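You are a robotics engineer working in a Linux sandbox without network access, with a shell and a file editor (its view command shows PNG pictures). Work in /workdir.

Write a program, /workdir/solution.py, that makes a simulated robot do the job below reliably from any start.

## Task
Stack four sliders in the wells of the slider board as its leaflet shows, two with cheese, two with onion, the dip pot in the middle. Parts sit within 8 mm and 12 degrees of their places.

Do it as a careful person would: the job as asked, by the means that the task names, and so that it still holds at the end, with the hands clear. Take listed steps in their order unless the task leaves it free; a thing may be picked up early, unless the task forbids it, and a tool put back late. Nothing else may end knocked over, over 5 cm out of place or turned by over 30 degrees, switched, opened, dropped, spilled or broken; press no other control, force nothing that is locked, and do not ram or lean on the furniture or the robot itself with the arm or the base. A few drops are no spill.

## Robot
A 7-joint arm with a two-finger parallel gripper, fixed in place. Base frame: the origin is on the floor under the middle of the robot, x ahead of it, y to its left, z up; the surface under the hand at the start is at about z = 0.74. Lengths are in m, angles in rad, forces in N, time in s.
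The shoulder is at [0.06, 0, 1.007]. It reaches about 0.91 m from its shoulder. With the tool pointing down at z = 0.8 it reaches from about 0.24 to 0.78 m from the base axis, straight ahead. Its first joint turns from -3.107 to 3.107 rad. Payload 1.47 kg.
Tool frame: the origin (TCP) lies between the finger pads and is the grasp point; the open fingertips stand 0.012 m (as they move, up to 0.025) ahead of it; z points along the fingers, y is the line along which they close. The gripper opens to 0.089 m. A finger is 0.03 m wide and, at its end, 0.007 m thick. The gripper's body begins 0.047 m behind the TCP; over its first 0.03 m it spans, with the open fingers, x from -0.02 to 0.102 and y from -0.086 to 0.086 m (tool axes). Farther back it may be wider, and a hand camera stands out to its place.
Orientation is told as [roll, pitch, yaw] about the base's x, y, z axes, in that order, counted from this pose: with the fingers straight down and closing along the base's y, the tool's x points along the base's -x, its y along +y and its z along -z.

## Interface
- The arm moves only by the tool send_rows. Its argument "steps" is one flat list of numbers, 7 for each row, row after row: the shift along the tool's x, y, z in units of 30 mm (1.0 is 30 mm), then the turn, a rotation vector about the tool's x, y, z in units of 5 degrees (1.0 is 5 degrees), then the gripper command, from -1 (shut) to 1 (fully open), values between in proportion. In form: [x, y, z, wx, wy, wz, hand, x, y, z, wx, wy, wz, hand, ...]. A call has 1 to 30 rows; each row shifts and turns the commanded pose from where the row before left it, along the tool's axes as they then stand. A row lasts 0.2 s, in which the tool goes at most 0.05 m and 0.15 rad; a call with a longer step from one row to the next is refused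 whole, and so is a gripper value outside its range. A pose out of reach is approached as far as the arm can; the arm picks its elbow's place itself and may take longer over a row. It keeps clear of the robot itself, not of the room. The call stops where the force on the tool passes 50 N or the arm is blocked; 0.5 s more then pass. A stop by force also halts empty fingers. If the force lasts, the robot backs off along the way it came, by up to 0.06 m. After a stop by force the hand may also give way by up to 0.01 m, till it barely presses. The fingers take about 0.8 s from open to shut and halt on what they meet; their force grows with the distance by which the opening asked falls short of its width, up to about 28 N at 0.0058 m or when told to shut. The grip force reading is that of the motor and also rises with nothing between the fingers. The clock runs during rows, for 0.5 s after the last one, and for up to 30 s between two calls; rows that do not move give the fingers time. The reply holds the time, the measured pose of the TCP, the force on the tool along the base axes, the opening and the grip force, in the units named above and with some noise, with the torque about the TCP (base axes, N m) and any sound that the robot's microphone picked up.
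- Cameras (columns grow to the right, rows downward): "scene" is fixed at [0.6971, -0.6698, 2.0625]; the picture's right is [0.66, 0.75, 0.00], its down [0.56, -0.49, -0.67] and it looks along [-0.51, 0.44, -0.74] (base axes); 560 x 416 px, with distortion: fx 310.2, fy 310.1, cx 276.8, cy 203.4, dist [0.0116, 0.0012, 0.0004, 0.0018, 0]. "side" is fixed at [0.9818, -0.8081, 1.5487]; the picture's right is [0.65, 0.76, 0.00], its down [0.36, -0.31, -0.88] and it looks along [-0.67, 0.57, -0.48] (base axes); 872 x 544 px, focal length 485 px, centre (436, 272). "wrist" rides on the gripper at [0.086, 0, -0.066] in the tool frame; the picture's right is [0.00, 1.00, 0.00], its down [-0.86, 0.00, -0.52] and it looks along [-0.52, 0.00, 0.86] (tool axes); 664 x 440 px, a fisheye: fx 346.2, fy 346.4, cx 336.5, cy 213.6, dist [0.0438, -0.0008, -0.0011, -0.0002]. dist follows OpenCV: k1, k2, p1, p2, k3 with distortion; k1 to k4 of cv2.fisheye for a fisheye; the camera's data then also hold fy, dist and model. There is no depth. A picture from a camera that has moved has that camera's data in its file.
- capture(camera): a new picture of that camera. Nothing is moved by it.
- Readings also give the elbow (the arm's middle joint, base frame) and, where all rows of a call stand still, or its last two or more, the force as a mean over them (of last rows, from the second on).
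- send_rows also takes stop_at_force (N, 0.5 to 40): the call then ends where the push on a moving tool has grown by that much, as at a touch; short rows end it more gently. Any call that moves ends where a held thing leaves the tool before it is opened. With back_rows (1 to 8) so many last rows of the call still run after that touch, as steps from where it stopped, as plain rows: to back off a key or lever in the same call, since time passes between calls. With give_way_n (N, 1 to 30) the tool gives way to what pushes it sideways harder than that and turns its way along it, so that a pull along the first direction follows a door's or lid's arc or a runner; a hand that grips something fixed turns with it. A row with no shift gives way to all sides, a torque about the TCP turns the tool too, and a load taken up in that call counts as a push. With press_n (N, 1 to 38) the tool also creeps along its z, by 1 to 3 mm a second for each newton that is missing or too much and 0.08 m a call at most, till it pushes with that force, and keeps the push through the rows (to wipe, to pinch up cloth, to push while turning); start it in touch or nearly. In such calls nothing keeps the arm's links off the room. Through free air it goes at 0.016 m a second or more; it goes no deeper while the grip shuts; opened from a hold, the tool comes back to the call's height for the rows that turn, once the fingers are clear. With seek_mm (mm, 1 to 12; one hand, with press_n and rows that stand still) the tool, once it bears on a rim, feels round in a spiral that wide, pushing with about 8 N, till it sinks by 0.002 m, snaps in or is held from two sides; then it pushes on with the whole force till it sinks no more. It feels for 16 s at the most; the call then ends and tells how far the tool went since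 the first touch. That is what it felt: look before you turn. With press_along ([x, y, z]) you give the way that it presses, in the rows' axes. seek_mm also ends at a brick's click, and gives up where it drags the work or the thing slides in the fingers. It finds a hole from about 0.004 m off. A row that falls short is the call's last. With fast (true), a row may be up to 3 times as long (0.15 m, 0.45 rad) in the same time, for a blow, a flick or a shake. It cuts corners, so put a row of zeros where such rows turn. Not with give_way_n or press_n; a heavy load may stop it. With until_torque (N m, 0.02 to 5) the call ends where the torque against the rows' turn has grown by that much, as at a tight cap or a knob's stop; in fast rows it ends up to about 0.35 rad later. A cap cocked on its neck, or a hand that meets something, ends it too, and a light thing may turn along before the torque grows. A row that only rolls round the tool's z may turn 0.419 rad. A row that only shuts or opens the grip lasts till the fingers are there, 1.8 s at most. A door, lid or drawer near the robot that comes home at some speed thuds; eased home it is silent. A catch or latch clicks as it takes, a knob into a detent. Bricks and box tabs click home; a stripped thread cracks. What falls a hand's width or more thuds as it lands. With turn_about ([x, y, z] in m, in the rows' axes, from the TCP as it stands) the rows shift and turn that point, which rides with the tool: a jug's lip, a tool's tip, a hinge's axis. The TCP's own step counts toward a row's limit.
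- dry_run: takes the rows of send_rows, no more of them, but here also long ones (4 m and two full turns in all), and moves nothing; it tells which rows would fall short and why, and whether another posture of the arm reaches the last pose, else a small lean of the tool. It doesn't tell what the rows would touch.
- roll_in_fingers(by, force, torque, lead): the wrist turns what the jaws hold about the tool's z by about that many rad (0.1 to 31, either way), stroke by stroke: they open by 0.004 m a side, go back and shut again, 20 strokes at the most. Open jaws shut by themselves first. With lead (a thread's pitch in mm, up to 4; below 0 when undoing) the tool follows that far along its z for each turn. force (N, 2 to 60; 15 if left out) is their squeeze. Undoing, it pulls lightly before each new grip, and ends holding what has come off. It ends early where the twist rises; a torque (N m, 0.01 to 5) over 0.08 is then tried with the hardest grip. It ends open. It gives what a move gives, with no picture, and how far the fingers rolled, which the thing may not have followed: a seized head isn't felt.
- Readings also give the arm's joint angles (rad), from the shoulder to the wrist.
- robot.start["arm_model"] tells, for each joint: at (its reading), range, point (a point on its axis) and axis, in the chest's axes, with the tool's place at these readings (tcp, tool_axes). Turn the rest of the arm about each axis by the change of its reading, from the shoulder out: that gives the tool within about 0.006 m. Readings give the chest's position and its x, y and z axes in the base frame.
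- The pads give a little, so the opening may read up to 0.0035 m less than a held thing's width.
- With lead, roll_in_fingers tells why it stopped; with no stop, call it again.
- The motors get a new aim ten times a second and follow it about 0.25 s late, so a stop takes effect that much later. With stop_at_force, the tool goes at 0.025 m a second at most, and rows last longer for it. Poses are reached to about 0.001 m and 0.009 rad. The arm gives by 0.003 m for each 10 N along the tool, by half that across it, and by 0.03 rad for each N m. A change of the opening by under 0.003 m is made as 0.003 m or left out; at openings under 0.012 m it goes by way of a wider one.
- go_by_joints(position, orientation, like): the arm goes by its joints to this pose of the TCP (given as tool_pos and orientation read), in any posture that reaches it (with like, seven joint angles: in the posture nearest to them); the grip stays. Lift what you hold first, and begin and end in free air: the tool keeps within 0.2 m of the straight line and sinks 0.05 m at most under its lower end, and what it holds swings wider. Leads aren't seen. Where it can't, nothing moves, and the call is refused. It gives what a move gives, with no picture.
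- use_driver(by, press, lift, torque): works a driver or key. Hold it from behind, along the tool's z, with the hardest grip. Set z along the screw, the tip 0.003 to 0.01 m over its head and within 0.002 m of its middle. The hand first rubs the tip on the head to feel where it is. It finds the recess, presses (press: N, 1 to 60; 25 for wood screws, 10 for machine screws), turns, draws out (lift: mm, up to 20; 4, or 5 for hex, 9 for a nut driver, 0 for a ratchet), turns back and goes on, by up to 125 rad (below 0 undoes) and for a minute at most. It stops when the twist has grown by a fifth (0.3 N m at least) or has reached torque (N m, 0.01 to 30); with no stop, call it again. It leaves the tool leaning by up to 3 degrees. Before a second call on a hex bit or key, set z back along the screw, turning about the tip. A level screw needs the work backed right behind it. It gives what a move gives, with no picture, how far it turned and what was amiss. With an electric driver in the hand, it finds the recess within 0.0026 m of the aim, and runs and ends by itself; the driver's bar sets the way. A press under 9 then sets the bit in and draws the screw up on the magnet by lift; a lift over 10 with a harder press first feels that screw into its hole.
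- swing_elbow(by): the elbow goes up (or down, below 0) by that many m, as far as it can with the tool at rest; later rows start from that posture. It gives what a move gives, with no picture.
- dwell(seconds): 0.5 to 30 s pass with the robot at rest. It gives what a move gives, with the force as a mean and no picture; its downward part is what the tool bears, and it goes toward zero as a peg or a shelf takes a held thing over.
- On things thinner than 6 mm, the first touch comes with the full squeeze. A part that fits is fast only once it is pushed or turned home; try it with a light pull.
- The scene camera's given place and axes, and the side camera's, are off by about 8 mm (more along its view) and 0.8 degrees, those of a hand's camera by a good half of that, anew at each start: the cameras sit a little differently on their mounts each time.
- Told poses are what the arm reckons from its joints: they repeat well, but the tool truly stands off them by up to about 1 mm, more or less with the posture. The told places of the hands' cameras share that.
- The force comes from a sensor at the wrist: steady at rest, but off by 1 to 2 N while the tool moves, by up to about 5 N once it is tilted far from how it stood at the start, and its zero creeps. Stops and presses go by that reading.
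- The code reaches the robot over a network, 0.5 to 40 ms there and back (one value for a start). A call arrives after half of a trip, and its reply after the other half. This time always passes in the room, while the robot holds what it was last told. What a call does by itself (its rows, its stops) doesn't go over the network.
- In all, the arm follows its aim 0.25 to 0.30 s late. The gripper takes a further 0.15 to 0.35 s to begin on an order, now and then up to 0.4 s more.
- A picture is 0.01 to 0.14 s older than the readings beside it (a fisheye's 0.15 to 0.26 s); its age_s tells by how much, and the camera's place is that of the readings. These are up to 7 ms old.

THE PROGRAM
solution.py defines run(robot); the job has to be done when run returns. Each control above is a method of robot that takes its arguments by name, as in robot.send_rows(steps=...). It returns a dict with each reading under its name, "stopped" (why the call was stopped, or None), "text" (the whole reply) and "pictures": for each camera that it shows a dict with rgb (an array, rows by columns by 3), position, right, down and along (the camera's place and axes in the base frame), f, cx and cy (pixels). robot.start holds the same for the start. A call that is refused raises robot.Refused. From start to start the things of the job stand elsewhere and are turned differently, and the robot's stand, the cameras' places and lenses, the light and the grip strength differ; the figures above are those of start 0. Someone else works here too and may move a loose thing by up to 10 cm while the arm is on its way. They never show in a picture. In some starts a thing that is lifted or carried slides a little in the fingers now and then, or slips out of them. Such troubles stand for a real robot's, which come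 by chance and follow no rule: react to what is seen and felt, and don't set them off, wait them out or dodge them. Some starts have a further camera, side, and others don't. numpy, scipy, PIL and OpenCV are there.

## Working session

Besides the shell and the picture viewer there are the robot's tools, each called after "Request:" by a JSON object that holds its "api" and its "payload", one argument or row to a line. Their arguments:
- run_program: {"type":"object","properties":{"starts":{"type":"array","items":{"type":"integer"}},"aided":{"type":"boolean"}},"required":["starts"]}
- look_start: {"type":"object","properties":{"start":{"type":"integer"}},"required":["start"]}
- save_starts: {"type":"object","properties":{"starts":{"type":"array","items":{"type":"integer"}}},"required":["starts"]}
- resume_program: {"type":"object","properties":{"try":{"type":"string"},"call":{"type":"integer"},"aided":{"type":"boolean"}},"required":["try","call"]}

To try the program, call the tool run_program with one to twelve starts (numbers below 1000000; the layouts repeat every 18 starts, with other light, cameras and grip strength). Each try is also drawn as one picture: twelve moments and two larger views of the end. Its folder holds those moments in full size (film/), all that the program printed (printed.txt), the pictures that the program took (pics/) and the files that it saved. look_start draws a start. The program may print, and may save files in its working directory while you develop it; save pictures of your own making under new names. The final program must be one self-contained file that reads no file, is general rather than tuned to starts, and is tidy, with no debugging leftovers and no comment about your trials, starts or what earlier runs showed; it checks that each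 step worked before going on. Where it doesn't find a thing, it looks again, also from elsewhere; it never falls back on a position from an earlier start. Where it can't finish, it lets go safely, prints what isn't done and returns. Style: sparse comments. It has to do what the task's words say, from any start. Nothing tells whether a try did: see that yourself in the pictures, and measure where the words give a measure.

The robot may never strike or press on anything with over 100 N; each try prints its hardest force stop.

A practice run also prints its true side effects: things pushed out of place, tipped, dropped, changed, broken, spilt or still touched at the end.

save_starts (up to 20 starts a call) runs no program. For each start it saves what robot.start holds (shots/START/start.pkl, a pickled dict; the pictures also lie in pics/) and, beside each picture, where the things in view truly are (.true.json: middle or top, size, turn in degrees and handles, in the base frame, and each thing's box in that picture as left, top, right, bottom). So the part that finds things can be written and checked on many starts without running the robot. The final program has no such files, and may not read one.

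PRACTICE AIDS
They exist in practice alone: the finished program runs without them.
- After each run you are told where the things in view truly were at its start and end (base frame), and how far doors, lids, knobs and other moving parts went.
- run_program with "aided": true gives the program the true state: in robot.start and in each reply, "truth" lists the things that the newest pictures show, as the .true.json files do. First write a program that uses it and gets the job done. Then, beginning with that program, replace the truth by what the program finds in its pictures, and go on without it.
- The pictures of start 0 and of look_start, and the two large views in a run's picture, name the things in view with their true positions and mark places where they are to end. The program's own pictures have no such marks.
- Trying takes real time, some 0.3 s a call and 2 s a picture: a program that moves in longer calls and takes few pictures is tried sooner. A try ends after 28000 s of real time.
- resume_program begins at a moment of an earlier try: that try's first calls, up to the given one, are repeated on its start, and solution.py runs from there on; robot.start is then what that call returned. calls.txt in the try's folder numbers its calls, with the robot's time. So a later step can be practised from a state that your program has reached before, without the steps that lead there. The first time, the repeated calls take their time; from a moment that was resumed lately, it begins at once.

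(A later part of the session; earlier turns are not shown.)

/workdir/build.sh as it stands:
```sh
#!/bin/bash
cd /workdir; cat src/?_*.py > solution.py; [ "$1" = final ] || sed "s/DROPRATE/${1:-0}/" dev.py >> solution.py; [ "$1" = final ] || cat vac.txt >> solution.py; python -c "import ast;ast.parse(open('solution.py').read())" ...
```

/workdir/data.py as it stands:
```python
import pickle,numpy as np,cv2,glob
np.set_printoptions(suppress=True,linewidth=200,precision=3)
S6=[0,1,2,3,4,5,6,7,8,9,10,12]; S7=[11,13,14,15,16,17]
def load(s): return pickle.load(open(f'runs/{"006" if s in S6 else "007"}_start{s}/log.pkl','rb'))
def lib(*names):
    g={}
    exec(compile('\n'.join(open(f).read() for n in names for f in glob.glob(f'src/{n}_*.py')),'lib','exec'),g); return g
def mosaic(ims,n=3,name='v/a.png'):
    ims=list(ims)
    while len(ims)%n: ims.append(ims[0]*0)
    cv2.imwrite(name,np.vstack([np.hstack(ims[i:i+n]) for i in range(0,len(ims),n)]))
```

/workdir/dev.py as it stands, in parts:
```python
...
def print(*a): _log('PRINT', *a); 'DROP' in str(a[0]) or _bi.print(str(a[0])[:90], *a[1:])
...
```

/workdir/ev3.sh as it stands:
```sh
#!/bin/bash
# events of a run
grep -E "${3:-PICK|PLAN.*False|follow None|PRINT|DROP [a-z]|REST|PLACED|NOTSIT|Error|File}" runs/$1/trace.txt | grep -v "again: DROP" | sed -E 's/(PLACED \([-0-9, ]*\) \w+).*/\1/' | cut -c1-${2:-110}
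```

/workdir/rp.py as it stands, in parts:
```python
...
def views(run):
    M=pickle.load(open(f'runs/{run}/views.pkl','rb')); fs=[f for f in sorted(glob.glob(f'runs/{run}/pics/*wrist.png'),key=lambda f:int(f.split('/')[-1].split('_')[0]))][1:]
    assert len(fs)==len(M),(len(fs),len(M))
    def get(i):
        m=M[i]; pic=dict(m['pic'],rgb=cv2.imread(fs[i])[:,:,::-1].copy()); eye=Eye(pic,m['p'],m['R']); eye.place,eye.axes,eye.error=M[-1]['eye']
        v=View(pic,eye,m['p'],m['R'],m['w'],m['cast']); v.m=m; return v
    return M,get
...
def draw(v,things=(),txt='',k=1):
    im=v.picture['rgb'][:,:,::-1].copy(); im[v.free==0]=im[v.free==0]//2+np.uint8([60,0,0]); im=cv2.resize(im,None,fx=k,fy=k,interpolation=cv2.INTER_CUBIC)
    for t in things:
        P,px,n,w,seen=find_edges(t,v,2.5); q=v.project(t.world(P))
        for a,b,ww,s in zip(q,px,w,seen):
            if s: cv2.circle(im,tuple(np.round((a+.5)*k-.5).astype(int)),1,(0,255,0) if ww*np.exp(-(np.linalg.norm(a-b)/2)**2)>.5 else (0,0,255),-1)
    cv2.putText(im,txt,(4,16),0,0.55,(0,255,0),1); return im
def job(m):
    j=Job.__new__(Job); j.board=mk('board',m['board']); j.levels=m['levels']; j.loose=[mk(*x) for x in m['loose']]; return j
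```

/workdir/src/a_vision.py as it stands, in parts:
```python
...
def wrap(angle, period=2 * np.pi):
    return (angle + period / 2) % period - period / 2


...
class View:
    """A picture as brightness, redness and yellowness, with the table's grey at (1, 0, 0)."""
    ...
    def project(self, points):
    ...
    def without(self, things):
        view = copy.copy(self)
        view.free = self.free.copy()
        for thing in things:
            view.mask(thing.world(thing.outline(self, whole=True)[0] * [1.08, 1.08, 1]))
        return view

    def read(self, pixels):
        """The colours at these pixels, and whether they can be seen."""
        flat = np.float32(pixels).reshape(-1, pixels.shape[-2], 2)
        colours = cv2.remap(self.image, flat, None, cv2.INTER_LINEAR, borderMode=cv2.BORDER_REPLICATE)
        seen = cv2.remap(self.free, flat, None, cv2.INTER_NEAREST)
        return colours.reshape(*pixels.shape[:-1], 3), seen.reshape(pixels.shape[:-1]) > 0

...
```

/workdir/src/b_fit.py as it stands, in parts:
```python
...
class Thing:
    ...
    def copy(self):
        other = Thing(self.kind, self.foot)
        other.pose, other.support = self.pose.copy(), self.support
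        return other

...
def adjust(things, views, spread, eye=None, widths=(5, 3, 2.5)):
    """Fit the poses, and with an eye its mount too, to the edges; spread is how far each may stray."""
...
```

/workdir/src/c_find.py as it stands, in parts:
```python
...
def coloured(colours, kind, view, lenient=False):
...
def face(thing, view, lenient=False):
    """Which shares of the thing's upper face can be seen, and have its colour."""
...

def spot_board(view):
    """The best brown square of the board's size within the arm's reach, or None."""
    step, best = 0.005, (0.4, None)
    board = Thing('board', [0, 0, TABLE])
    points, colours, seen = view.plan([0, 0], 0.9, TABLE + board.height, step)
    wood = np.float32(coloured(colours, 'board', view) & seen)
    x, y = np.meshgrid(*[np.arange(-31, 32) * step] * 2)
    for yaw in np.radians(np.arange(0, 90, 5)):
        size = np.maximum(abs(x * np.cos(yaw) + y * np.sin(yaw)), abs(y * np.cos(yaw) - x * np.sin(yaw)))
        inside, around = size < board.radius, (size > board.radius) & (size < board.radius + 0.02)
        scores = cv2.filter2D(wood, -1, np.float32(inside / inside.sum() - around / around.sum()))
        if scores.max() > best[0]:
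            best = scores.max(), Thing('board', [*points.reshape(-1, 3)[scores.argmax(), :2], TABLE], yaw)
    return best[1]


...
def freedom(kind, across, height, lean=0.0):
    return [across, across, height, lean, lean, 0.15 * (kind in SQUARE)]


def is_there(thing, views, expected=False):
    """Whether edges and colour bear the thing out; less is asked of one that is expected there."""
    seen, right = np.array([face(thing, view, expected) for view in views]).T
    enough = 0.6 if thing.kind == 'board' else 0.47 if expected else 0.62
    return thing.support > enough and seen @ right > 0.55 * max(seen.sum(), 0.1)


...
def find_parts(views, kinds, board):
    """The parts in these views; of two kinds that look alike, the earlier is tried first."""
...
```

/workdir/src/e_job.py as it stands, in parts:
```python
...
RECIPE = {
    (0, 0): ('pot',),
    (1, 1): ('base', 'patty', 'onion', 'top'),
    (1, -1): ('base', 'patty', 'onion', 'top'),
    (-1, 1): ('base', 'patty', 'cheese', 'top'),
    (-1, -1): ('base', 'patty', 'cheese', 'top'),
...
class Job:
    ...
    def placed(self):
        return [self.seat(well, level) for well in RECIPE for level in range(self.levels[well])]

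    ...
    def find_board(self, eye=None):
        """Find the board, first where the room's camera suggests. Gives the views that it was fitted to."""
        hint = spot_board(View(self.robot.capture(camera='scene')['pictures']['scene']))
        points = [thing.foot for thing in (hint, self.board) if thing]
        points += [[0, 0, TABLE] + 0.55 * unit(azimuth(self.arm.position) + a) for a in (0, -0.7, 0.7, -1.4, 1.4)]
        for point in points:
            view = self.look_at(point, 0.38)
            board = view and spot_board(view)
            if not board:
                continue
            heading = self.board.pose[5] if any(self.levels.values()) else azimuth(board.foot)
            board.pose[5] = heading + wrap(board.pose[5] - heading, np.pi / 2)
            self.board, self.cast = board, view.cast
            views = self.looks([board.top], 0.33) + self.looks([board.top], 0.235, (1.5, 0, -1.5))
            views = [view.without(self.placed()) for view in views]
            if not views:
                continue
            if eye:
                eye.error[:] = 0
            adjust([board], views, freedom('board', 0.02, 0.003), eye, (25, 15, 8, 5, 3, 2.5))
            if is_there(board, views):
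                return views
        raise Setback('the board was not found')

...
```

View /workdir/v/a.png

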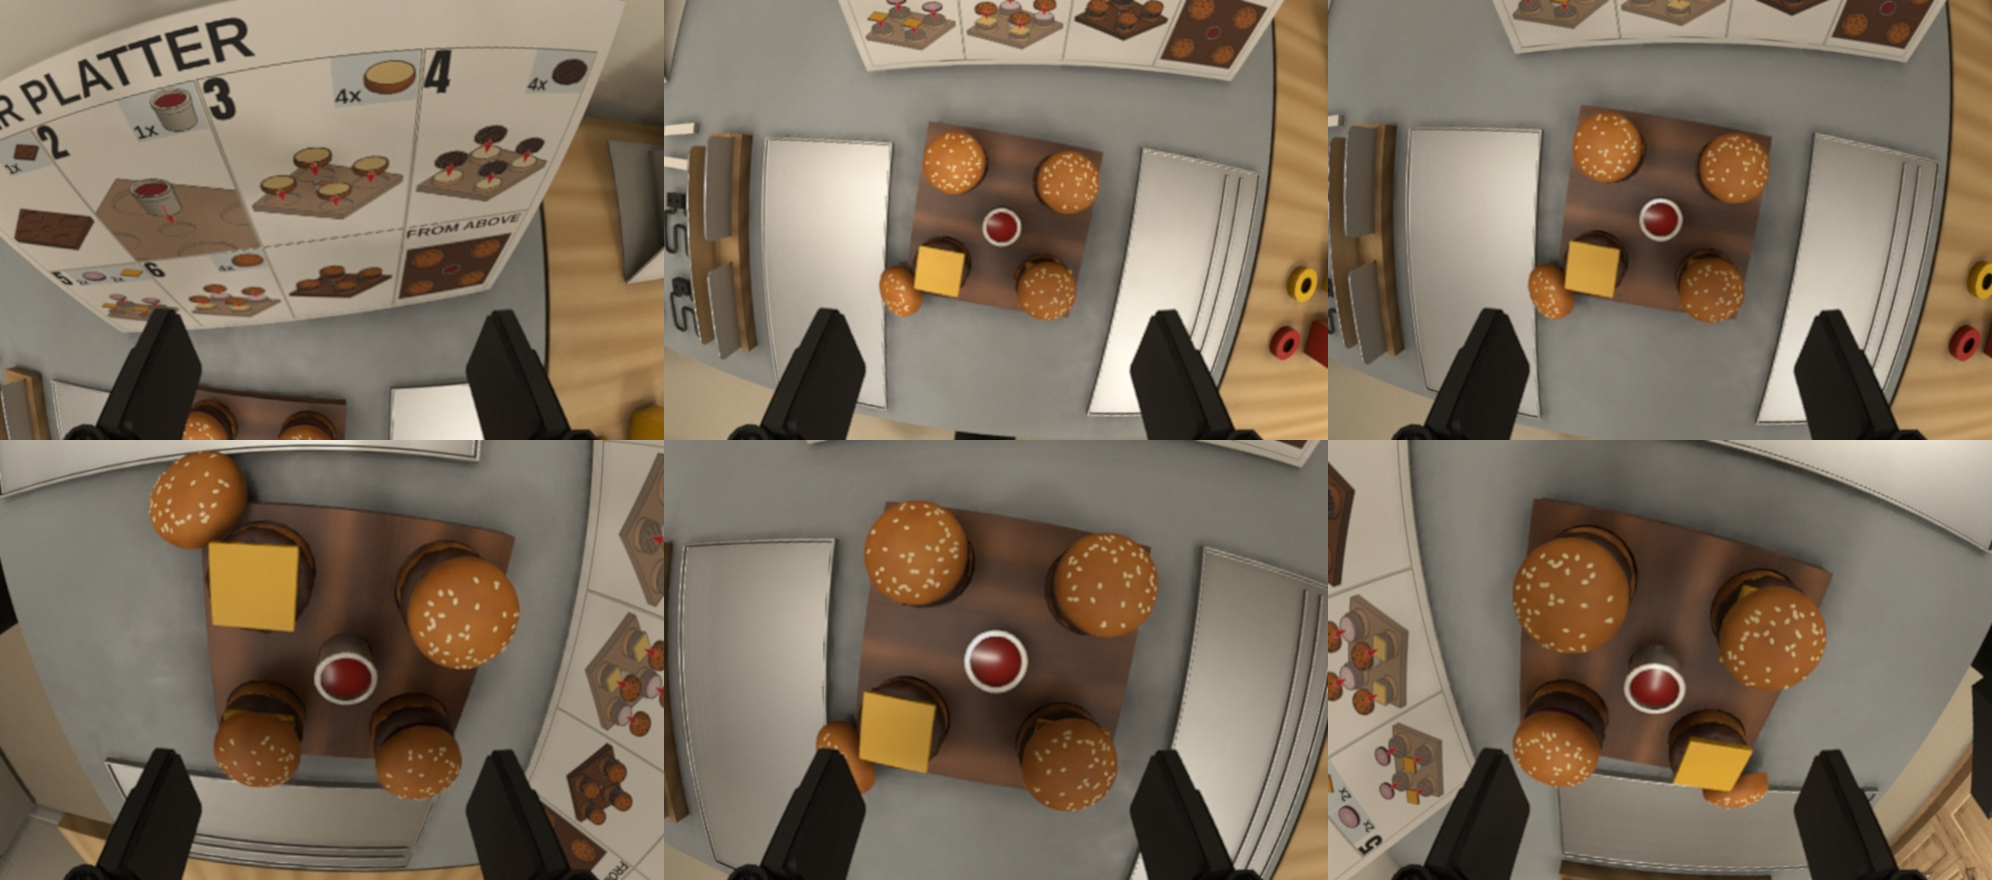

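```bash
cd /workdir && cat > x12.py <<'E'
from rp import *
M,get=views('057_start45')
for first in (1,6):
    v0=get(first); eye=v0.eye; eye.error[:]=0
    b=spot_board(v0); print('spot',b and b.pose.round(3), M[first+1]['board'].round(3))
    j=job(M[first+1]); vs=[get(i) for i in range(first+1,first+5)]
    for v in vs: v.eye=eye
    vs=[v.without(j.placed()) for v in vs]
    for use in (eye,None):
        eye.error[:]=0
        b=j.board.copy()
        adjust([b],vs,freedom('board',0.02,0.003),use,(25,15,8,5,3,2.5))
        print(b.pose.round(4),round(b.support,2),[np.round(face(b,v),2).tolist() for v in vs],[np.round(face(b,v,True),2).tolist() for v in vs],is_there(b,vs))
mosaic([draw(v,[b]) for v in vs],2)
E
python x12.py
```

```text
spot [0.45  0.485 0.74  0.    0.    0.   ] [0.45  0.485 0.74  0.    0.    0.   ]
[ 0.451  0.483  0.741  0.     0.    -0.021] 0.17 [[0.51, 0.65], [0.42, 0.44], [0.51, 0.62], [0.43, 0.61]] [[0.51, 0.9], [0.42, 0.67], [0.51, 0.88], [0.43, 0.85]] False
[ 0.451  0.482  0.738  0.     0.    -0.095] 0.2 [[0.52, 0.66], [0.44, 0.45], [0.52, 0.67], [0.44, 0.61]] [[0.52, 0.9], [0.44, 0.69], [0.52, 0.89], [0.44, 0.84]] False
spot [0.455 0.49  0.74  0.    0.    0.   ] [0.445 0.485 0.74  0.    0.    0.   ]
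[ 0.445  0.485  0.74   0.     0.    -0.029] 0.19 [[0.51, 0.63], [0.43, 0.43], [0.51, 0.62], [0.43, 0.6]] [[0.51, 0.86], [0.43, 0.66], [0.51, 0.85], [0.43, 0.81]] False
[ 0.447  0.481  0.741  0.     0.    -0.053] 0.18 [[0.52, 0.65], [0.43, 0.41], [0.52, 0.65], [0.43, 0.62]] [[0.52, 0.86], [0.43, 0.64], [0.52, 0.85], [0.43, 0.82]] False
```

View /workdir/v/a.png

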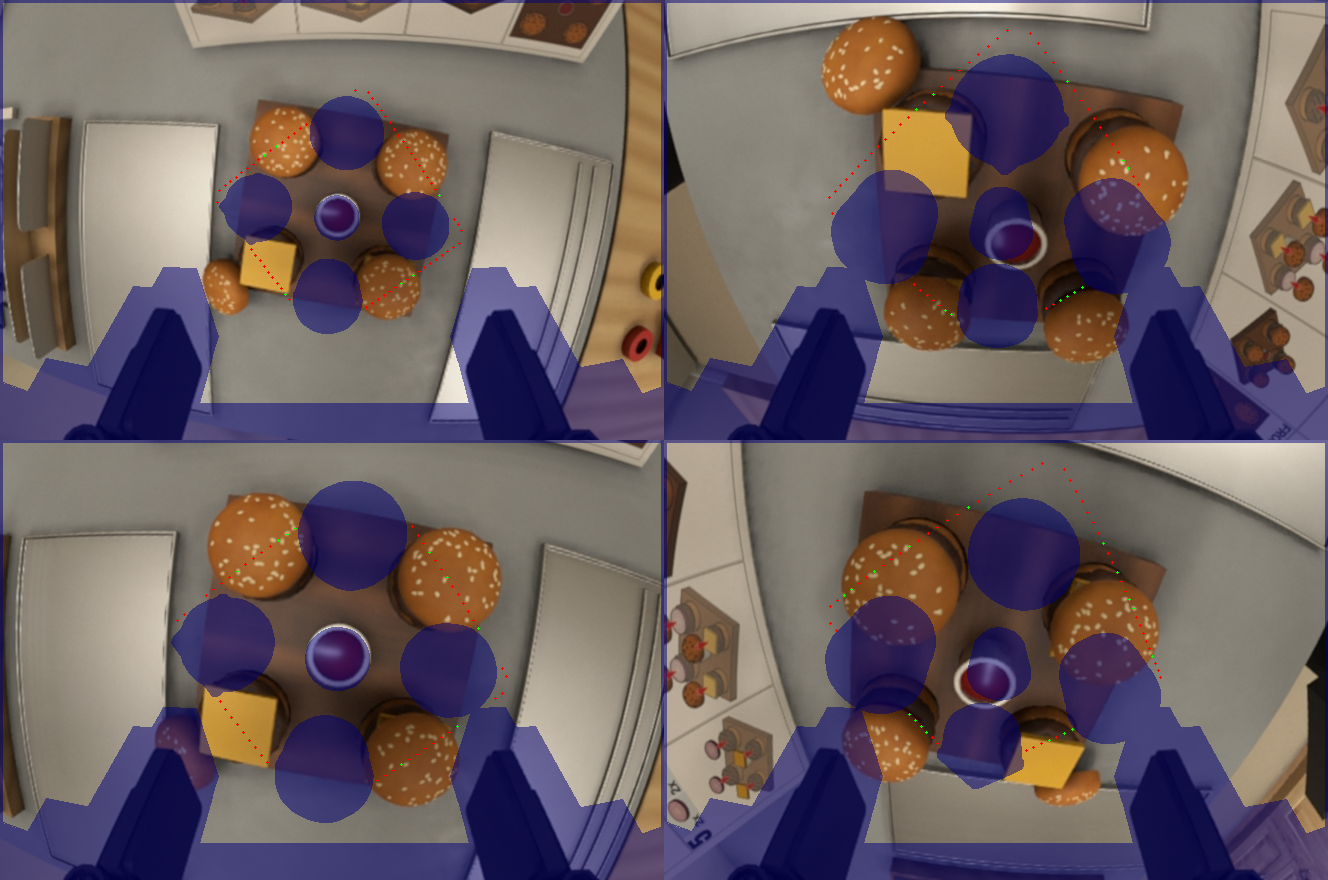

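```bash
cd /workdir && python - <<'E'
p='src/c_find.py'; s=open(p).read()
s=s.replace('''def spot_board(view):
    """The best brown square of the board's size within the arm's reach, or None."""''','''def spot_board(view, load):
    """The best square of the board's size within the arm's reach, in the colours of wood and of its load; or None."""''')
s=s.replace('''    wood = np.float32(coloured(colours, 'board', view) & seen)
''','''    filled = np.float32(np.any([coloured(colours, kind, view) for kind in ('board', *load)], 0) & seen)
''')
s=s.replace("cv2.filter2D(wood, -1,","cv2.filter2D(filled, -1,")
open(p,'w').write(s)
p='src/e_job.py'; s=open(p).read()
s=s.replace('''        hint = spot_board(View(self.robot.capture(camera='scene')['pictures']['scene']))
''','''        load = {RECIPE[well][level - 1] for well, level in self.levels.items() if level}
        hint = spot_board(View(self.robot.capture(camera='scene')['pictures']['scene']), load)
''')
s=s.replace("board = view and spot_board(view)","board = view and spot_board(view, load)")
open(p,'w').write(s)
E
./build.sh; cat > x13.py <<'E'
# spot_board on loaded boards: wrist pictures that look at the board from afar
from rp import *
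import sys
from multiprocessing import Pool
def one(run):
    cv2.setNumThreads(1); out=[]
    try: M,get=views(run)
    except Exception: return out
    seen=set()
    for i,m in enumerate(M):
        T=[x for x in m['truth'] or [] if x['name']=='slider board']
        if not T or m['held'] or m['w']<0.085 or sum(m['levels'].values())<2: continue
        n=sum(m['levels'].values()); c=np.array(T[0]['centre'])
        if m['p'][2]<0.93 or n in seen: continue
        v=get(i); px=v.project(c)
        if np.linalg.norm(px-[332,215])>90: continue
        seen.add(n)
        load={RECIPE[w][l-1] for w,l in m['levels'].items() if l}; r=[]
        for ld in ((),load):
            b=spot_board(v,ld)
            r.append((999,99) if b is None else (round(1000*np.hypot(*(b.foot-c)[:2])),round(abs(np.degrees(wrap(b.pose[5]-np.radians(T[0]['yaw']),np.pi/2))))))
        out.append((run,i,n,*r))
    return out
runs=[r.split('/')[-1] for g in sys.argv[1:] for r in sorted(glob.glob('runs/'+g))]
with Pool(2) as p: R=[x for o in p.map(one,runs) for x in o]
for k in (3,4):
    A=np.array([r[k] for r in R]); print(len(R),'bad',((A[:,0]>14)|(A[:,1]>8)).sum(),np.percentile(A,[50,90,99],axis=0).tolist())
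print([r for r in R if r[4][0]>14 or r[4][1]>8][:30])
E
time python x13.py '053*' '054*' '055*' '056*' '057*' '04*'
```

```text
1342 solution.py
42 bad 3 [[3.0, 2.0], [4.0, 2.8999999999999986], [6.9499999999999815, 43.0]]
42 bad 0 [[2.0, 2.0], [4.0, 2.0], [6.9499999999999815, 3.0]]
[]
real	0m14.499s
user	0m25.665s
sys	0m0.742s
```

Request:
{"api": "resume_program", "payload": {
  "try": "054_start45",
  "call": 756,
  "aided": true
}}

```text
start 45: the program ran to its end; ended at 1150 s after 84 calls; force stops 0; side effects: none; picture: runs/058_start45/film.png
truly, at the start (base frame, m): slider board middle [0.451, 0.493, 0.748], turned 132.0 degrees; dip pot middle [0.274, 0.406, 0.755], turned -12.0 degrees; bun base middle [0.18, 0.45, 0.752], turned 136.0 degrees; grilled patty middle [0.48, 0.257, 0.751], turned 80.0 degrees; cheese square middle [0.497, 0.167, 0.751], turned -46.0 degrees; bun top middle [0.12, 0.509, 0.756], turned 136.0 degrees; bun base middle [0.238, 0.51, 0.752], turned -154.0 degrees; grilled patty middle [0.321, 0.331, 0.747], turned -175.0 degrees; cheese square middle [0.557, 0.225, 0.751], turned -40.0 degrees; bun top middle [0.178, 0.568, 0.756], turned -174.0 degrees; bun base middle [0.296, 0.569, 0.752], turned -84.0 degrees; grilled patty middle [0.559, 0.343, 0.751], turned -156.0 degrees; onion slice middle [0.617, 0.283, 0.752], turned -34.0 degrees; bun top middle [0.236, 0.628, 0.756], turned -124.0 degrees; bun base middle [0.354, 0.628, 0.752], turned -14.0 degrees; grilled patty middle [0.618, 0.401, 0.751], turned -121.0 degrees
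truly, at the end (base frame, m): slider board middle [0.451, 0.492, 0.748], turned 132.0 degrees; dip pot middle [0.451, 0.492, 0.767], turned 169.0 degrees; bun base middle [0.377, 0.497, 0.76], turned 120.0 degrees; grilled patty middle [0.446, 0.418, 0.775], turned -2.0 degrees; cheese square middle [0.447, 0.419, 0.784], turned -49.0 degrees; bun top middle [0.379, 0.498, 0.799], turned -162.0 degrees; bun base middle [0.446, 0.419, 0.76], turned 176.0 degrees; grilled patty middle [0.378, 0.497, 0.775], turned 174.0 degrees; cheese square middle [0.38, 0.496, 0.784], turned 41.0 degrees; bun top middle [0.455, 0.566, 0.801], turned 154.0 degrees; bun base middle [0.524, 0.488, 0.76], turned -118.0 degrees; grilled patty middle [0.524, 0.488, 0.775], turned -152.0 degrees; onion slice middle [0.526, 0.488, 0.785], turned -20.0 degrees; bun top middle [0.447, 0.418, 0.799], turned -157.0 degrees; bun base middle [0.455, 0.566, 0.76], turned -98.0 degrees; grilled patty middle [0.455, 0.565, 0.775], turned -63.0 degrees
Done: four sliders and the dip pot are on the board.
```

```bash
cd /workdir && ./ev3.sh 058_start45 150 'PICK|PLAN|follow None|PRINT|DROP [a-z]|REST|PLACED|NOTSIT|Error|File|GRIPPED|LETGO|TURNAT|STOCK|RESUME|BOARD' | tail -30
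```

```text
1038.8 RESUME {(0, 0): 1, (1, 1): 4, (1, -1): 3, (-1, 1): 3, (-1, -1): 4}
1063.0 BOARD board [450.4, 492.2, 737.3] lean 0.0 sup 0.81 ERR [-0.6, 0.2, -2.2] tilt 0 dyaw -0.6 [-3.3 -1.5 14.8 -4.1  6.7 -0.3]
1084.0 STOCK top [524.2, 487.8, 785.3] lean 0.0 sup 0.95 ERR [77.2, 69.8, -1.2] tilt 0
1084.0 STOCK top [325.0, 500.8, 755.0] lean 38.1 sup 0.89 ERR [-1.0, -0.0, -3.2] tilt 37
1084.0 PICK top [524.2, 487.8, 785.3] lean 0.0 sup 0.95 ERR [77.2, 69.8, -1.2] tilt 0
1084.0 PLAN twist 0 tilt 0 rel 0 roll 0 seats True gap 17.0
1102.0 GRIPPED 0.0549 2.3
1109.3 LETGO top [523.6, 487.9, 785.9] lean 0.0 sup 0.89 ERR [76.6, 69.9, -0.6] tilt 0
1112.8 PLACED (1, -1) top
1115.5 PICK top [325.0, 500.8, 755.0] lean 38.1 sup 0.89 ERR [-1.0, -0.0, -3.2] tilt 37
1115.5 PLAN twist -82 tilt 38 rel 0 roll 2 seats True gap 16.6
1132.0 GRIPPED 0.0552 3.1
1143.0 LETGO top [377.4, 496.8, 783.7] lean 0.3 sup 0.95 ERR [-1.6, -1.3, -2.8] tilt 1
1146.2 PLACED (-1, 1) top
1150.0 PRINT Done: four sliders and the dip pot are on the board.
```

```bash
cd /workdir && cp -r src bak/src_058 && ./build.sh 0.5
```

```text
1342 solution.py
```

Request:
{"api": "run_program", "payload": {
  "starts": [36,37,38,39,40,41],
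  "aided": true
}}

```text
start 36: the program ran to its end; ended at 933 s after 693 calls; force stops 0; side effects: none; picture: runs/059_start36/film.png
truly, at the start (base frame, m): slider board middle [0.455, 0.466, 0.748], turned -46.0 degrees; dip pot middle [0.524, 0.59, 0.755], turned -137.0 degrees; bun base middle [0.215, 0.48, 0.752], turned 138.0 degrees; grilled patty middle [0.417, 0.209, 0.751], turned 136.0 degrees; cheese square middle [0.477, 0.151, 0.751], turned -44.0 degrees; bun top middle [0.167, 0.568, 0.756], turned -107.0 degrees; bun base middle [0.271, 0.542, 0.752], turned -152.0 degrees; grilled patty middle [0.475, 0.269, 0.751], turned 171.0 degrees; cheese square middle [0.535, 0.21, 0.751], turned -38.0 degrees; bun top middle [0.247, 0.383, 0.752], turned 52.0 degrees; bun base middle [0.326, 0.604, 0.752], turned -82.0 degrees; grilled patty middle [0.344, 0.345, 0.747], turned -94.0 degrees; onion slice middle [0.593, 0.269, 0.752], turned -32.0 degrees; bun top middle [0.263, 0.66, 0.756], turned -122.0 degrees; bun base middle [0.381, 0.665, 0.752], turned -12.0 degrees; grilled patty middle [0.597, 0.381, 0.751], turned -51.0 degrees
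truly, at the end (base frame, m): slider board middle [0.455, 0.467, 0.748], turned -46.0 degrees; dip pot middle [0.455, 0.466, 0.767], turned -139.0 degrees; bun base middle [0.382, 0.468, 0.76], turned 110.0 degrees; grilled patty middle [0.454, 0.394, 0.775], turned 149.0 degrees; cheese square middle [0.454, 0.394, 0.784], turned 44.0 degrees; bun top middle [0.456, 0.541, 0.801], turned -35.0 degrees; bun base middle [0.454, 0.393, 0.76], turned -176.0 degrees; grilled patty middle [0.528, 0.465, 0.775], turned -178.0 degrees; cheese square middle [0.382, 0.467, 0.784], turned 44.0 degrees; bun top middle [0.529, 0.466, 0.801], turned 34.0 degrees; bun base middle [0.529, 0.466, 0.76], turned -89.0 degrees; grilled patty middle [0.382, 0.468, 0.775], turned -104.0 degrees; onion slice middle [0.529, 0.466, 0.785], turned -15.0 degrees; bun top middle [0.454, 0.394, 0.799], turned -149.0 degrees; bun base middle [0.456, 0.541, 0.76], turned 18.0 degrees; grilled patty middle [0.455, 0.54, 0.775], turned 50.0 degrees
Trying again: the fingers met something beside the cheese.
Trying again: the fingers met something beside the cheese.
Done: four sliders and the dip pot are on the board.

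start 37: the program ran to its end; ended at 1010 s after 736 calls; force stops 0; side effects: none; picture: runs/059_start37/film.png
truly, at the start (base frame, m): slider board middle [0.261, 0.573, 0.748], turned -55.0 degrees; dip pot middle [0.128, 0.49, 0.755], turned -146.0 degrees; bun base middle [0.021, 0.586, 0.752], turned 133.0 degrees; grilled patty middle [0.235, 0.329, 0.751], turned -66.0 degrees; cheese square middle [0.307, 0.269, 0.751], turned -46.0 degrees; bun top middle [-0.036, 0.647, 0.756], turned 133.0 degrees; bun base middle [0.082, 0.643, 0.752], turned -157.0 degrees; grilled patty middle [0.309, 0.387, 0.751], turned 169.0 degrees; cheese square middle [0.367, 0.327, 0.751], turned -40.0 degrees; bun top middle [0.024, 0.704, 0.756], turned -177.0 degrees; bun base middle [0.142, 0.7, 0.752], turned -87.0 degrees; grilled patty middle [0.369, 0.445, 0.751], turned -156.0 degrees; onion slice middle [0.427, 0.384, 0.752], turned -34.0 degrees; bun top middle [0.085, 0.761, 0.756], turned -127.0 degrees; bun base middle [0.203, 0.757, 0.752], turned -17.0 degrees; grilled patty middle [0.363, 0.224, 0.747], turned -139.0 degrees
truly, at the end (base frame, m): slider board middle [0.261, 0.573, 0.748], turned -55.0 degrees; dip pot middle [0.261, 0.573, 0.767], turned 109.0 degrees; bun base middle [0.248, 0.502, 0.76], turned 73.0 degrees; grilled patty middle [0.274, 0.646, 0.775], turned -92.0 degrees; cheese square middle [0.249, 0.501, 0.784], turned -54.0 degrees; bun top middle [0.189, 0.586, 0.799], turned 70.0 degrees; bun base middle [0.188, 0.586, 0.76], turned -156.0 degrees; grilled patty middle [0.332, 0.556, 0.775], turned 157.0 degrees; cheese square middle [0.189, 0.586, 0.784], turned -146.0 degrees; bun top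 middle [0.248, 0.502, 0.799], turned 125.0 degrees; bun base middle [0.336, 0.56, 0.76], turned -135.0 degrees; grilled patty middle [0.246, 0.501, 0.775], turned 115.0 degrees; onion slice middle [0.335, 0.561, 0.785], turned -45.0 degrees; bun top middle [0.274, 0.646, 0.801], turned 168.0 degrees; bun base middle [0.274, 0.646, 0.76], turned -95.0 degrees; grilled patty middle [0.189, 0.586, 0.775], turned -109.0 degrees
Trying again: the dip pot slipped out of the fingers.
Trying again: the bun top is no longer where it was seen.
Trying again: the bun top slipped out of the fingers.
Done: four sliders and the dip pot are on the board.

start 38: the program ran to its end; ended at 991 s after 722 calls; force stops 0; side effects: none; picture: runs/059_start38/film.png
truly, at the start (base frame, m): slider board middle [0.377, 0.546, 0.748], turned -45.0 degrees; dip pot middle [0.23, 0.405, 0.755], turned 24.0 degrees; bun base middle [0.112, 0.516, 0.752], turned 135.0 degrees; grilled patty middle [0.257, 0.316, 0.747], turned -12.0 degrees; cheese square middle [0.428, 0.26, 0.751], turned -49.0 degrees; bun top middle [0.053, 0.575, 0.756], turned 135.0 degrees; bun base middle [0.169, 0.452, 0.748], turned -127.0 degrees; grilled patty middle [0.436, 0.378, 0.751], turned 166.0 degrees; cheese square middle [0.491, 0.315, 0.751], turned -43.0 degrees; bun top middle [0.111, 0.634, 0.756], turned -175.0 degrees; bun base middle [0.229, 0.634, 0.752], turned -85.0 degrees; grilled patty middle [0.498, 0.432, 0.751], turned -159.0 degrees; onion slice middle [0.553, 0.369, 0.752], turned -37.0 degrees; bun top middle [0.169, 0.693, 0.756], turned -125.0 degrees; bun base middle [0.287, 0.693, 0.752], turned -15.0 degrees; grilled patty middle [0.561, 0.487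, 0.751], turned -124.0 degrees
truly, at the end (base frame, m): slider board middle [0.375, 0.544, 0.748], turned -46.0 degrees; dip pot middle [0.375, 0.545, 0.767], turned 1.0 degrees; bun base middle [0.301, 0.546, 0.76], turned 102.0 degrees; grilled patty middle [0.447, 0.545, 0.775], turned -25.0 degrees; cheese square middle [0.302, 0.546, 0.784], turned -47.0 degrees; bun top middle [0.301, 0.547, 0.799], turned 88.0 degrees; bun base middle [0.373, 0.472, 0.76], turned -152.0 degrees; grilled patty middle [0.301, 0.545, 0.775], turned 110.0 degrees; cheese square middle [0.373, 0.472, 0.784], turned -47.0 degrees; bun top middle [0.376, 0.618, 0.801], turned 144.0 degrees; bun base middle [0.378, 0.619, 0.76], turned -116.0 degrees; grilled patty middle [0.377, 0.618, 0.775], turned 170.0 degrees; onion slice middle [0.377, 0.62, 0.785], turned -30.0 degrees; bun top middle [0.374, 0.472, 0.799], turned -162.0 degrees; bun base middle [0.448, 0.544, 0.76], turned -50.0 degrees; grilled patty middle [0.373, 0.472, 0.775], turned -134.0 degrees
Trying again: the patty is no longer where it was seen.
Trying again: the patty is no longer where it was seen.
Trying again: the patty is no longer where it was seen.
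Trying again: the patty is no longer where it was seen.
Trying again: the cheese leans too far and has to be set down first.
Done: four sliders and the dip pot are on the board.

start 39: the program ran to its end; ended at 949 s after 706 calls; force stops 0; side effects: none; picture: runs/059_start39/film.png
truly, at the start (base frame, m): slider board middle [0.332, 0.435, 0.748], turned -141.0 degrees; dip pot middle [0.157, 0.32, 0.755], turned -54.0 degrees; bun base middle [0.066, 0.419, 0.752], turned 133.0 degrees; grilled patty middle [0.512, 0.164, 0.747], turned 137.0 degrees; cheese square middle [0.379, 0.138, 0.751], turned -45.0 degrees; bun top middle [0.009, 0.48, 0.756], turned 133.0 degrees; bun base middle [0.127, 0.475, 0.752], turned -157.0 degrees; grilled patty middle [0.32, 0.192, 0.751], turned 143.0 degrees; cheese square middle [0.437, 0.197, 0.751], turned -39.0 degrees; bun top middle [0.07, 0.537, 0.756], turned -177.0 degrees; bun base middle [0.188, 0.531, 0.752], turned -87.0 degrees; grilled patty middle [0.253, 0.288, 0.747], turned -115.0 degrees; onion slice middle [0.496, 0.256, 0.752], turned -33.0 degrees; bun top middle [0.13, 0.593, 0.756], turned -127.0 degrees; bun base middle [0.248, 0.588, 0.752], turned -17.0 degrees; grilled patty middle [0.431, 0.3, 0.751], turned -53.0 degrees
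truly, at the end (base frame, m): slider board middle [0.332, 0.435, 0.748], turned -141.0 degrees; dip pot middle [0.331, 0.436, 0.767], turned -89.0 degrees; bun base middle [0.325, 0.363, 0.76], turned 83.0 degrees; grilled patty middle [0.325, 0.362, 0.775], turned 157.0 degrees; cheese square middle [0.325, 0.363, 0.784], turned 39.0 degrees; bun top middle [0.259, 0.443, 0.799], turned 76.0 degrees; bun base middle [0.259, 0.444, 0.76], turned -156.0 degrees; grilled patty middle [0.259, 0.443, 0.775], turned -177.0 degrees; cheese square middle [0.26, 0.443, 0.784], turned -51.0 degrees; bun top middle [0.339, 0.509, 0.801], turned 137.0 degrees; bun base middle [0.405, 0.429, 0.76], turned -124.0 degrees; grilled patty middle [0.339, 0.509, 0.775], turned -132.0 degrees; onion slice middle [0.406, 0.429, 0.785], turned -24.0 degrees; bun top middle [0.325, 0.363, 0.799], turned 80.0 degrees; bun base middle [0.339, 0.509, 0.76], turned -92.0 degrees; grilled patty middle [0.405, 0.428, 0.775], turned -153.0 degrees
Trying again: the patty is no longer where it was seen.
Trying again: the bun top leans too far and has to be set down first.
Done: four sliders and the dip pot are on the board.

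start 40: the program ran to its end; ended at 958 s after 688 calls; force stops 0; side effects: none; picture: runs/059_start40/film.png
truly, at the start (base frame, m): slider board middle [0.257, 0.51, 0.748], turned -53.0 degrees; dip pot middle [0.09, 0.418, 0.755], turned 88.0 degrees; bun base middle [0.059, 0.539, 0.752], turned 135.0 degrees; grilled patty middle [0.302, 0.319, 0.751], turned 131.0 degrees; cheese square middle [0.357, 0.256, 0.751], turned -49.0 degrees; bun top middle [-0.001, 0.598, 0.756], turned 135.0 degrees; bun base middle [0.117, 0.598, 0.752], turned -155.0 degrees; grilled patty middle [0.387, 0.64, 0.747], turned 146.0 degrees; cheese square middle [0.419, 0.31, 0.751], turned -43.0 degrees; bun top middle [0.057, 0.657, 0.756], turned -175.0 degrees; bun base middle [0.176, 0.657, 0.752], turned -85.0 degrees; grilled patty middle [0.426, 0.428, 0.751], turned -159.0 degrees; onion slice middle [0.482, 0.365, 0.752], turned -37.0 degrees; bun top middle [0.116, 0.716, 0.756], turned -125.0 degrees; bun base middle [0.234, 0.716, 0.752], turned -15.0 degrees; grilled patty middle [0.489, 0.483, 0.751], turned -124.0 degrees
truly, at the end (base frame, m): slider board middle [0.257, 0.51, 0.748], turned -53.0 degrees; dip pot middle [0.256, 0.51, 0.767], turned 85.0 degrees; bun base middle [0.185, 0.522, 0.76], turned 36.0 degrees; grilled patty middle [0.184, 0.52, 0.775], turned 115.0 degrees; cheese square middle [0.248, 0.438, 0.784], turned -53.0 degrees; bun top middle [0.184, 0.521, 0.799], turned 92.0 degrees; bun base middle [0.33, 0.5, 0.76], turned 158.0 degrees; grilled patty middle [0.33, 0.499, 0.775], turned 97.0 degrees; cheese square middle [0.184, 0.521, 0.784], turned -53.0 degrees; bun top middle [0.247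, 0.438, 0.799], turned 78.0 degrees; bun base middle [0.268, 0.584, 0.76], turned -180.0 degrees; grilled patty middle [0.246, 0.437, 0.775], turned -164.0 degrees; onion slice middle [0.332, 0.501, 0.785], turned -148.0 degrees; bun top middle [0.33, 0.501, 0.801], turned -174.0 degrees; bun base middle [0.246, 0.438, 0.76], turned -69.0 degrees; grilled patty middle [0.267, 0.583, 0.775], turned -127.0 degrees
Trying again: the bun top leans too far and has to be set down first.
Done: four sliders and the dip pot are on the board.

start 41: the program ran to its end; ended at 981 s after 740 calls; force stops 0; side effects: none; picture: runs/059_start41/film.png
truly, at the start (base frame, m): slider board middle [0.371, 0.467, 0.748], turned -53.0 degrees; dip pot middle [0.286, 0.296, 0.755], turned 9.0 degrees; bun base middle [0.128, 0.462, 0.752], turned 134.0 degrees; grilled patty middle [0.356, 0.226, 0.751], turned 134.0 degrees; cheese square middle [0.414, 0.165, 0.751], turned -46.0 degrees; bun top middle [0.069, 0.523, 0.756], turned 134.0 degrees; bun base middle [0.194, 0.381, 0.748], turned -86.0 degrees; grilled patty middle [0.416, 0.283, 0.751], turned 169.0 degrees; cheese square middle [0.474, 0.222, 0.751], turned -40.0 degrees; bun top middle [0.129, 0.58, 0.756], turned -176.0 degrees; bun base middle [0.205, 0.536, 0.752], turned 44.0 degrees; grilled patty middle [0.476, 0.34, 0.751], turned -156.0 degrees; onion slice middle [0.534, 0.28, 0.752], turned -34.0 degrees; bun top middle [0.189, 0.637, 0.756], turned -126.0 degrees; bun base middle [0.307, 0.634, 0.752], turned -16.0 degrees; grilled patty middle [0.536, 0.398, 0.751], turned -121.0 degrees
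truly, at the end (base frame, m): slider board middle [0.371, 0.467, 0.748], turned -53.0 degrees; dip pot middle [0.37, 0.467, 0.767], turned -9.0 degrees; bun base middle [0.299, 0.478, 0.76], turned 96.0 degrees; grilled patty middle [0.443, 0.457, 0.775], turned 118.0 degrees; cheese square middle [0.361, 0.395, 0.784], turned -53.0 degrees; bun top middle [0.298, 0.477, 0.799], turned 82.0 degrees; bun base middle [0.362, 0.395, 0.76], turned -111.0 degrees; grilled patty middle [0.298, 0.477, 0.775], turned 167.0 degrees; cheese square middle [0.298, 0.477, 0.784], turned -54.0 degrees; bun top middle [0.381, 0.54, 0.801], turned 162.0 degrees; bun base middle [0.382, 0.54, 0.76], turned -15.0 degrees; grilled patty middle [0.361, 0.394, 0.775], turned -139.0 degrees; onion slice middle [0.445, 0.458, 0.785], turned -27.0 degrees; bun top middle [0.362, 0.395, 0.799], turned -167.0 degrees; bun base middle [0.444, 0.457, 0.76], turned -75.0 degrees; grilled patty middle [0.381, 0.539, 0.775], turned -124.0 degrees
Trying again: the bun top is no longer where it was seen.
Done: four sliders and the dip pot are on the board.
```

```bash
cd /workdir && ./ev3.sh 059_start38 130 | sed -n '8,50p'; echo; ./ev3.sh 059_start36 130 | grep -B4 -A3 "met some"
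```

```text
 174.5 DROP base [0.238 0.459 0.744] d 70 h 0.798
 194.8 PICK base [228.3, 634.5, 743.5] lean 0.0 sup 0.83 ERR [-0.7, 0.5, -0.5] tilt 0
 223.9 PLACED (1, 1) base
 226.6 PICK base [237.9, 458.8, 739.3] lean 0.0 sup 0.95 ERR [-0.1, -0.2, -0.7] tilt 0
 253.5 PLACED (-1, -1) base
 256.2 PICK base [111.9, 516.1, 743.8] lean 0.0 sup 0.93 ERR [-0.1, 0.1, -0.2] tilt 0
 272.7 DROP base [0.167 0.525 0.747] d 86 h 0.798
 294.7 PICK base [164.2, 527.5, 747.6] lean 0.0 sup 0.89 ERR [-0.8, 0.5, 0.6] tilt 7
 326.6 PLACED (-1, 1) base
 329.3 PICK patty [498.7, 432.9, 743.4] lean 0.0 sup 0.97 ERR [0.7, 0.9, -0.6] tilt 0
 359.5 PLACED (1, 1) patty
 362.4 PICK patty [435.8, 378.1, 743.5] lean 0.0 sup 0.97 ERR [-0.2, 0.1, -0.5] tilt 0
 378.4 DROP patty [0.415 0.406 0.748] d 36 h 0.798
 395.6 PICK patty [415.2, 403.4, 747.1] lean 0.0 sup 0.90 ERR [-0.8, 0.4, 0.1] tilt 7
 431.5 PLACED (-1, 1) patty
 434.8 PICK patty [560.1, 487.5, 744.4] lean 0.0 sup 0.93 ERR [-0.9, 0.5, 0.4] tilt 0
 443.6 follow None patty [561.0, 488.4, 746.9] lean 0.0 sup 0.96 ERR [28.0, 45.4, 2.9] tilt 0
 443.6 PRINT Trying again: the patty is no longer where it was seen.
 458.7 PICK patty [405.9, 621.9, 791.6] lean 37.9 sup 0.63 ERR [23.7, 2.7, 22.1] tilt 0
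 462.6 follow None patty [405.9, 621.9, 791.6] lean 37.9 sup 0.63 ERR [23.7, 2.7, 22.1] tilt 0
 462.6 PRINT Trying again: the patty is no longer where it was seen.
 475.1 PICK patty [526.7, 451.5, 753.4] lean 4.6 sup 0.97 ERR [-6.1, 8.0, 9.4] tilt 0
 508.1 PLACED (-1, -1) patty
 510.9 PICK patty [533.2, 444.1, 744.8] lean 0.0 sup 0.96 ERR [156.2, -28.9, -23.2] tilt 0
 515.4 follow None patty [533.2, 444.1, 744.8] lean 0.0 sup 0.96 ERR [156.2, -28.9, -23.2] tilt 0
 515.4 PRINT Trying again: the patty is no longer where it was seen.
 531.3 PICK patty [388.9, 611.0, 780.4] lean 0.0 sup 0.76 ERR [10.9, -8.0, 12.4] tilt 0
 538.7 follow None patty [383.3, 625.1, 779.9] lean 0.0 sup 0.53 ERR [5.3, 6.1, 11.9] tilt 0
 538.7 PRINT Trying again: the patty is no longer where it was seen.
 554.2 PICK patty [256.7, 316.3, 740.9] lean 0.0 sup 0.95 ERR [-0.3, 0.3, 0.9] tilt 0
 583.4 PLACED (1, -1) patty
 586.3 PICK onion [613.1, 428.0, 754.1] lean 0.0 sup 0.86 ERR [60.1, 59.0, 5.6] tilt 0
 603.7 DROP onion [0.486 0.53  0.767] d -2 h 0.798
 617.6 PICK onion [493.8, 518.4, 753.3] lean 23.3 sup 0.88 ERR [-58.1, 148.4, 4.5] tilt 0
 636.4 DROP onion [0.491 0.52  0.754] d 9 h 0.798
 653.7 PICK onion [489.7, 520.2, 755.0] lean 32.8 sup 0.91 ERR [-61.8, 150.1, 6.0] tilt 0
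 684.4 PLACED (1, -1) onion
 687.1 PICK onion [553.6, 371.2, 752.0] lean 0.0 sup 0.91 ERR [0.6, 2.2, 3.5] tilt 0
 714.9 PLACED (1, 1) onion
 717.8 PICK cheese [490.7, 314.4, 747.9] lean 0.0 sup 0.94 ERR [-0.3, -0.6, -0.6] tilt 0 dyaw 0.1
 737.9 DROP cheese [0.392 0.436 0.767] d 0 h 0.798
 757.2 PICK cheese [428.3, 259.9, 747.9] lean 0.0 sup 0.94 ERR [0.3, -0.1, -0.6] tilt 0 dyaw 0.5
 785.3 PLACED (-1, 1) cheese

 546.9 PLACED (1, -1) onion
 549.4 PICK cheese [533.9, 211.3, 750.7] lean 0.0 sup 0.96 ERR [-1.1, 1.3, 2.2] tilt 0 dyaw -0.2
 565.8 DROP cheese [0.512 0.247 0.754] d 109 h 0.798
 581.5 PICK cheese [512.3, 247.0, 743.2] lean 0.0 sup 0.99 ERR [0.3, 0.0, -0.3] tilt 0 dyaw -0.1
 592.5 PRINT Trying again: the fingers met something beside the cheese.
 602.9 PICK cheese [512.5, 247.1, 744.1] lean 0.0 sup 0.98 ERR [-0.5, 0.1, 0.6] tilt 0 dyaw -0.1
 631.7 PLACED (-1, 1) cheese
 634.1 PICK cheese [476.4, 150.5, 748.5] lean 0.0 sup 0.94 ERR [-0.6, -0.5, -0.0] tilt 0 dyaw -0.5
 651.4 DROP cheese [0.472 0.204 0.757] d 136 h 0.798
 674.0 PICK cheese [472.7, 203.7, 743.8] lean 0.0 sup 0.98 ERR [-0.3, -0.3, 0.3] tilt 0 dyaw -0.2
 686.2 PRINT Trying again: the fingers met something beside the cheese.
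 702.7 PICK cheese [472.8, 203.7, 744.0] lean 0.0 sup 0.98 ERR [-0.2, -0.3, 0.5] tilt 0 dyaw -0.2
 732.6 PLACED (-1, -1) cheese
 734.9 PICK top [246.3, 383.0, 740.0] lean 0.0 sup 0.97 ERR [-0.7, 0.0, 0.5] tilt 0
```

```bash
cd /workdir && awk '$1>=443 && $1<=540' runs/059_start38/trace.txt | grep -E "PIC |STOCK patty|follow (board|patty)|settle" | cut -c1-130
```

```text
 443.6 PIC 64
 447.2 PIC 65
 449.4 PIC 66
 449.4 STOCK patty [256.7, 316.3, 740.9] lean 0.0 sup 0.95 ERR [-0.3, 0.3, 0.9] tilt 0
 449.4 STOCK patty [533.2, 444.1, 744.8] lean 0.0 sup 0.96 ERR [0.2, 1.1, 0.8] tilt 0
 449.4 STOCK patty [405.9, 621.9, 791.6] lean 37.9 sup 0.63 ERR [23.7, 2.7, 22.1] tilt 0
 458.7 PIC 67
 458.7 follow board [377.4, 545.9, 740.3] lean 0.0 sup 1.00 ERR [-0.6, -0.1, 0.8] tilt 0 dyaw -0.1
 458.7 follow patty [303.7, 545.6, 768.7] lean 0.4 sup 0.86 ERR [-0.3, 0.6, 0.7] tilt 0
 462.6 PIC 68
 466.3 PIC 69
 468.5 PIC 70
 468.5 STOCK patty [256.7, 316.3, 740.9] lean 0.0 sup 0.95 ERR [-0.3, 0.3, 0.9] tilt 0
 468.5 STOCK patty [533.2, 444.1, 744.8] lean 0.0 sup 0.96 ERR [0.2, 1.1, 0.8] tilt 0
 468.5 STOCK patty [526.7, 451.5, 753.4] lean 4.6 sup 0.97 ERR [-6.1, 8.0, 9.4] tilt 0
 475.1 PIC 71
 475.1 follow board [377.4, 546.3, 740.3] lean 0.0 sup 0.99 ERR [-0.6, 0.3, 0.8] tilt 0 dyaw -0.1
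 475.1 follow patty [378.2, 620.0, 768.8] lean 0.4 sup 0.79 ERR [0.2, 0.9, 0.8] tilt 0
 475.1 follow patty [303.8, 546.1, 768.7] lean 0.5 sup 0.88 ERR [-0.1, 1.2, 0.7] tilt 0
 479.4 PIC 72
 479.4 follow patty [532.0, 445.8, 749.6] lean 4.6 sup 0.89 ERR [-0.8, 2.2, 5.6] tilt 0
 479.4 settle_pose patty [532.9, 444.3, 746.4] lean 0.0 sup 0.93 ERR [-0.1, 1.3, 2.4] tilt 0
 483.3 PIC 73
 483.3 follow patty [533.7, 444.6, 746.4] lean 0.0 sup 0.94 ERR [0.7, 1.6, 2.4] tilt 0
 483.3 settle_pose patty [533.3, 444.1, 745.4] lean 0.0 sup 0.92 ERR [0.3, 1.1, 1.4] tilt 0
 489.3 PIC 74
 489.3 follow patty [533.5, 444.2, 745.1] lean 0.0 sup 0.84 ERR [0.5, 1.2, 1.1] tilt 0
 489.3 settle_pose patty [533.4, 444.0, 744.9] lean 0.0 sup 0.88 ERR [0.4, 1.0, 0.9] tilt 0
 501.3 PIC 75
 510.9 PIC 76
 510.9 follow board [377.2, 546.1, 740.3] lean 0.0 sup 0.99 ERR [-0.8, 0.1, 0.8] tilt 0 dyaw -0.1
 510.9 follow patty [377.8, 619.6, 768.9] lean 0.5 sup 0.83 ERR [-0.1, 0.5, 0.9] tilt 0
 510.9 follow patty [303.5, 545.9, 768.7] lean 0.5 sup 0.85 ERR [-0.5, 1.0, 0.7] tilt 0
 510.9 follow patty [377.1, 473.5, 768.7] lean 0.7 sup 0.82 ERR [0.1, 0.6, 0.7] tilt 0
 515.4 PIC 77
 519.5 PIC 78
 522.5 PIC 79
 522.5 STOCK patty [256.7, 316.3, 740.9] lean 0.0 sup 0.95 ERR [-0.3, 0.3, 0.9] tilt 0
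 522.5 STOCK patty [388.9, 611.0, 780.4] lean 0.0 sup 0.76 ERR [10.9, -8.0, 12.4] tilt 0
 531.3 PIC 80
 531.3 follow board [377.2, 545.9, 740.3] lean 0.0 sup 0.99 ERR [-0.8, -0.1, 0.8] tilt 0 dyaw -0.2
 531.3 follow patty [303.5, 545.6, 768.7] lean 0.4 sup 0.87 ERR [-0.4, 0.7, 0.7] tilt 0
 531.3 follow patty [377.1, 473.3, 768.8] lean 0.7 sup 0.83 ERR [0.2, 0.4, 0.8] tilt 0
 533.9 PIC 81
 533.9 follow patty [383.6, 625.4, 780.5] lean 0.0 sup 0.51 ERR [5.6, 6.4, 12.5] tilt 0
 533.9 settle_pose patty [383.3, 625.1, 779.9] lean 0.0 sup 0.53 ERR [5.3, 6.1, 11.9] tilt 0
 538.7 PIC 82
```

```bash
cd /workdir && cat > x14.py <<'E'
from rp import *
M,get=views('059_start38'); ims=[]
for pics in ((65,66),(78,79)):
    j=job(M[pics[-1]]); j.loose=[]; vs=[get(i) for i in pics]
    F=find_parts(vs,['patty'],j.board); print([(t.kind,(t.foot*1000).round().tolist(),round(float(t.support),2),round(float(np.degrees(t.lean)))) for t in F])
    ims+=[draw(v,F) for v in vs]
mosaic(ims,2)
E
python x14.py
```

```text
[('patty', [533.0, 444.0, 745.0], 0.96, 0), ('patty', [386.0, 615.0, 776.0], 0.77, 0), ('patty', [406.0, 622.0, 792.0], 0.63, 38), ('patty', [378.0, 620.0, 768.0], 0.9, 5)]
[('patty', [389.0, 611.0, 780.0], 0.76, 0), ('patty', [378.0, 619.0, 769.0], 0.87, 6)]
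```

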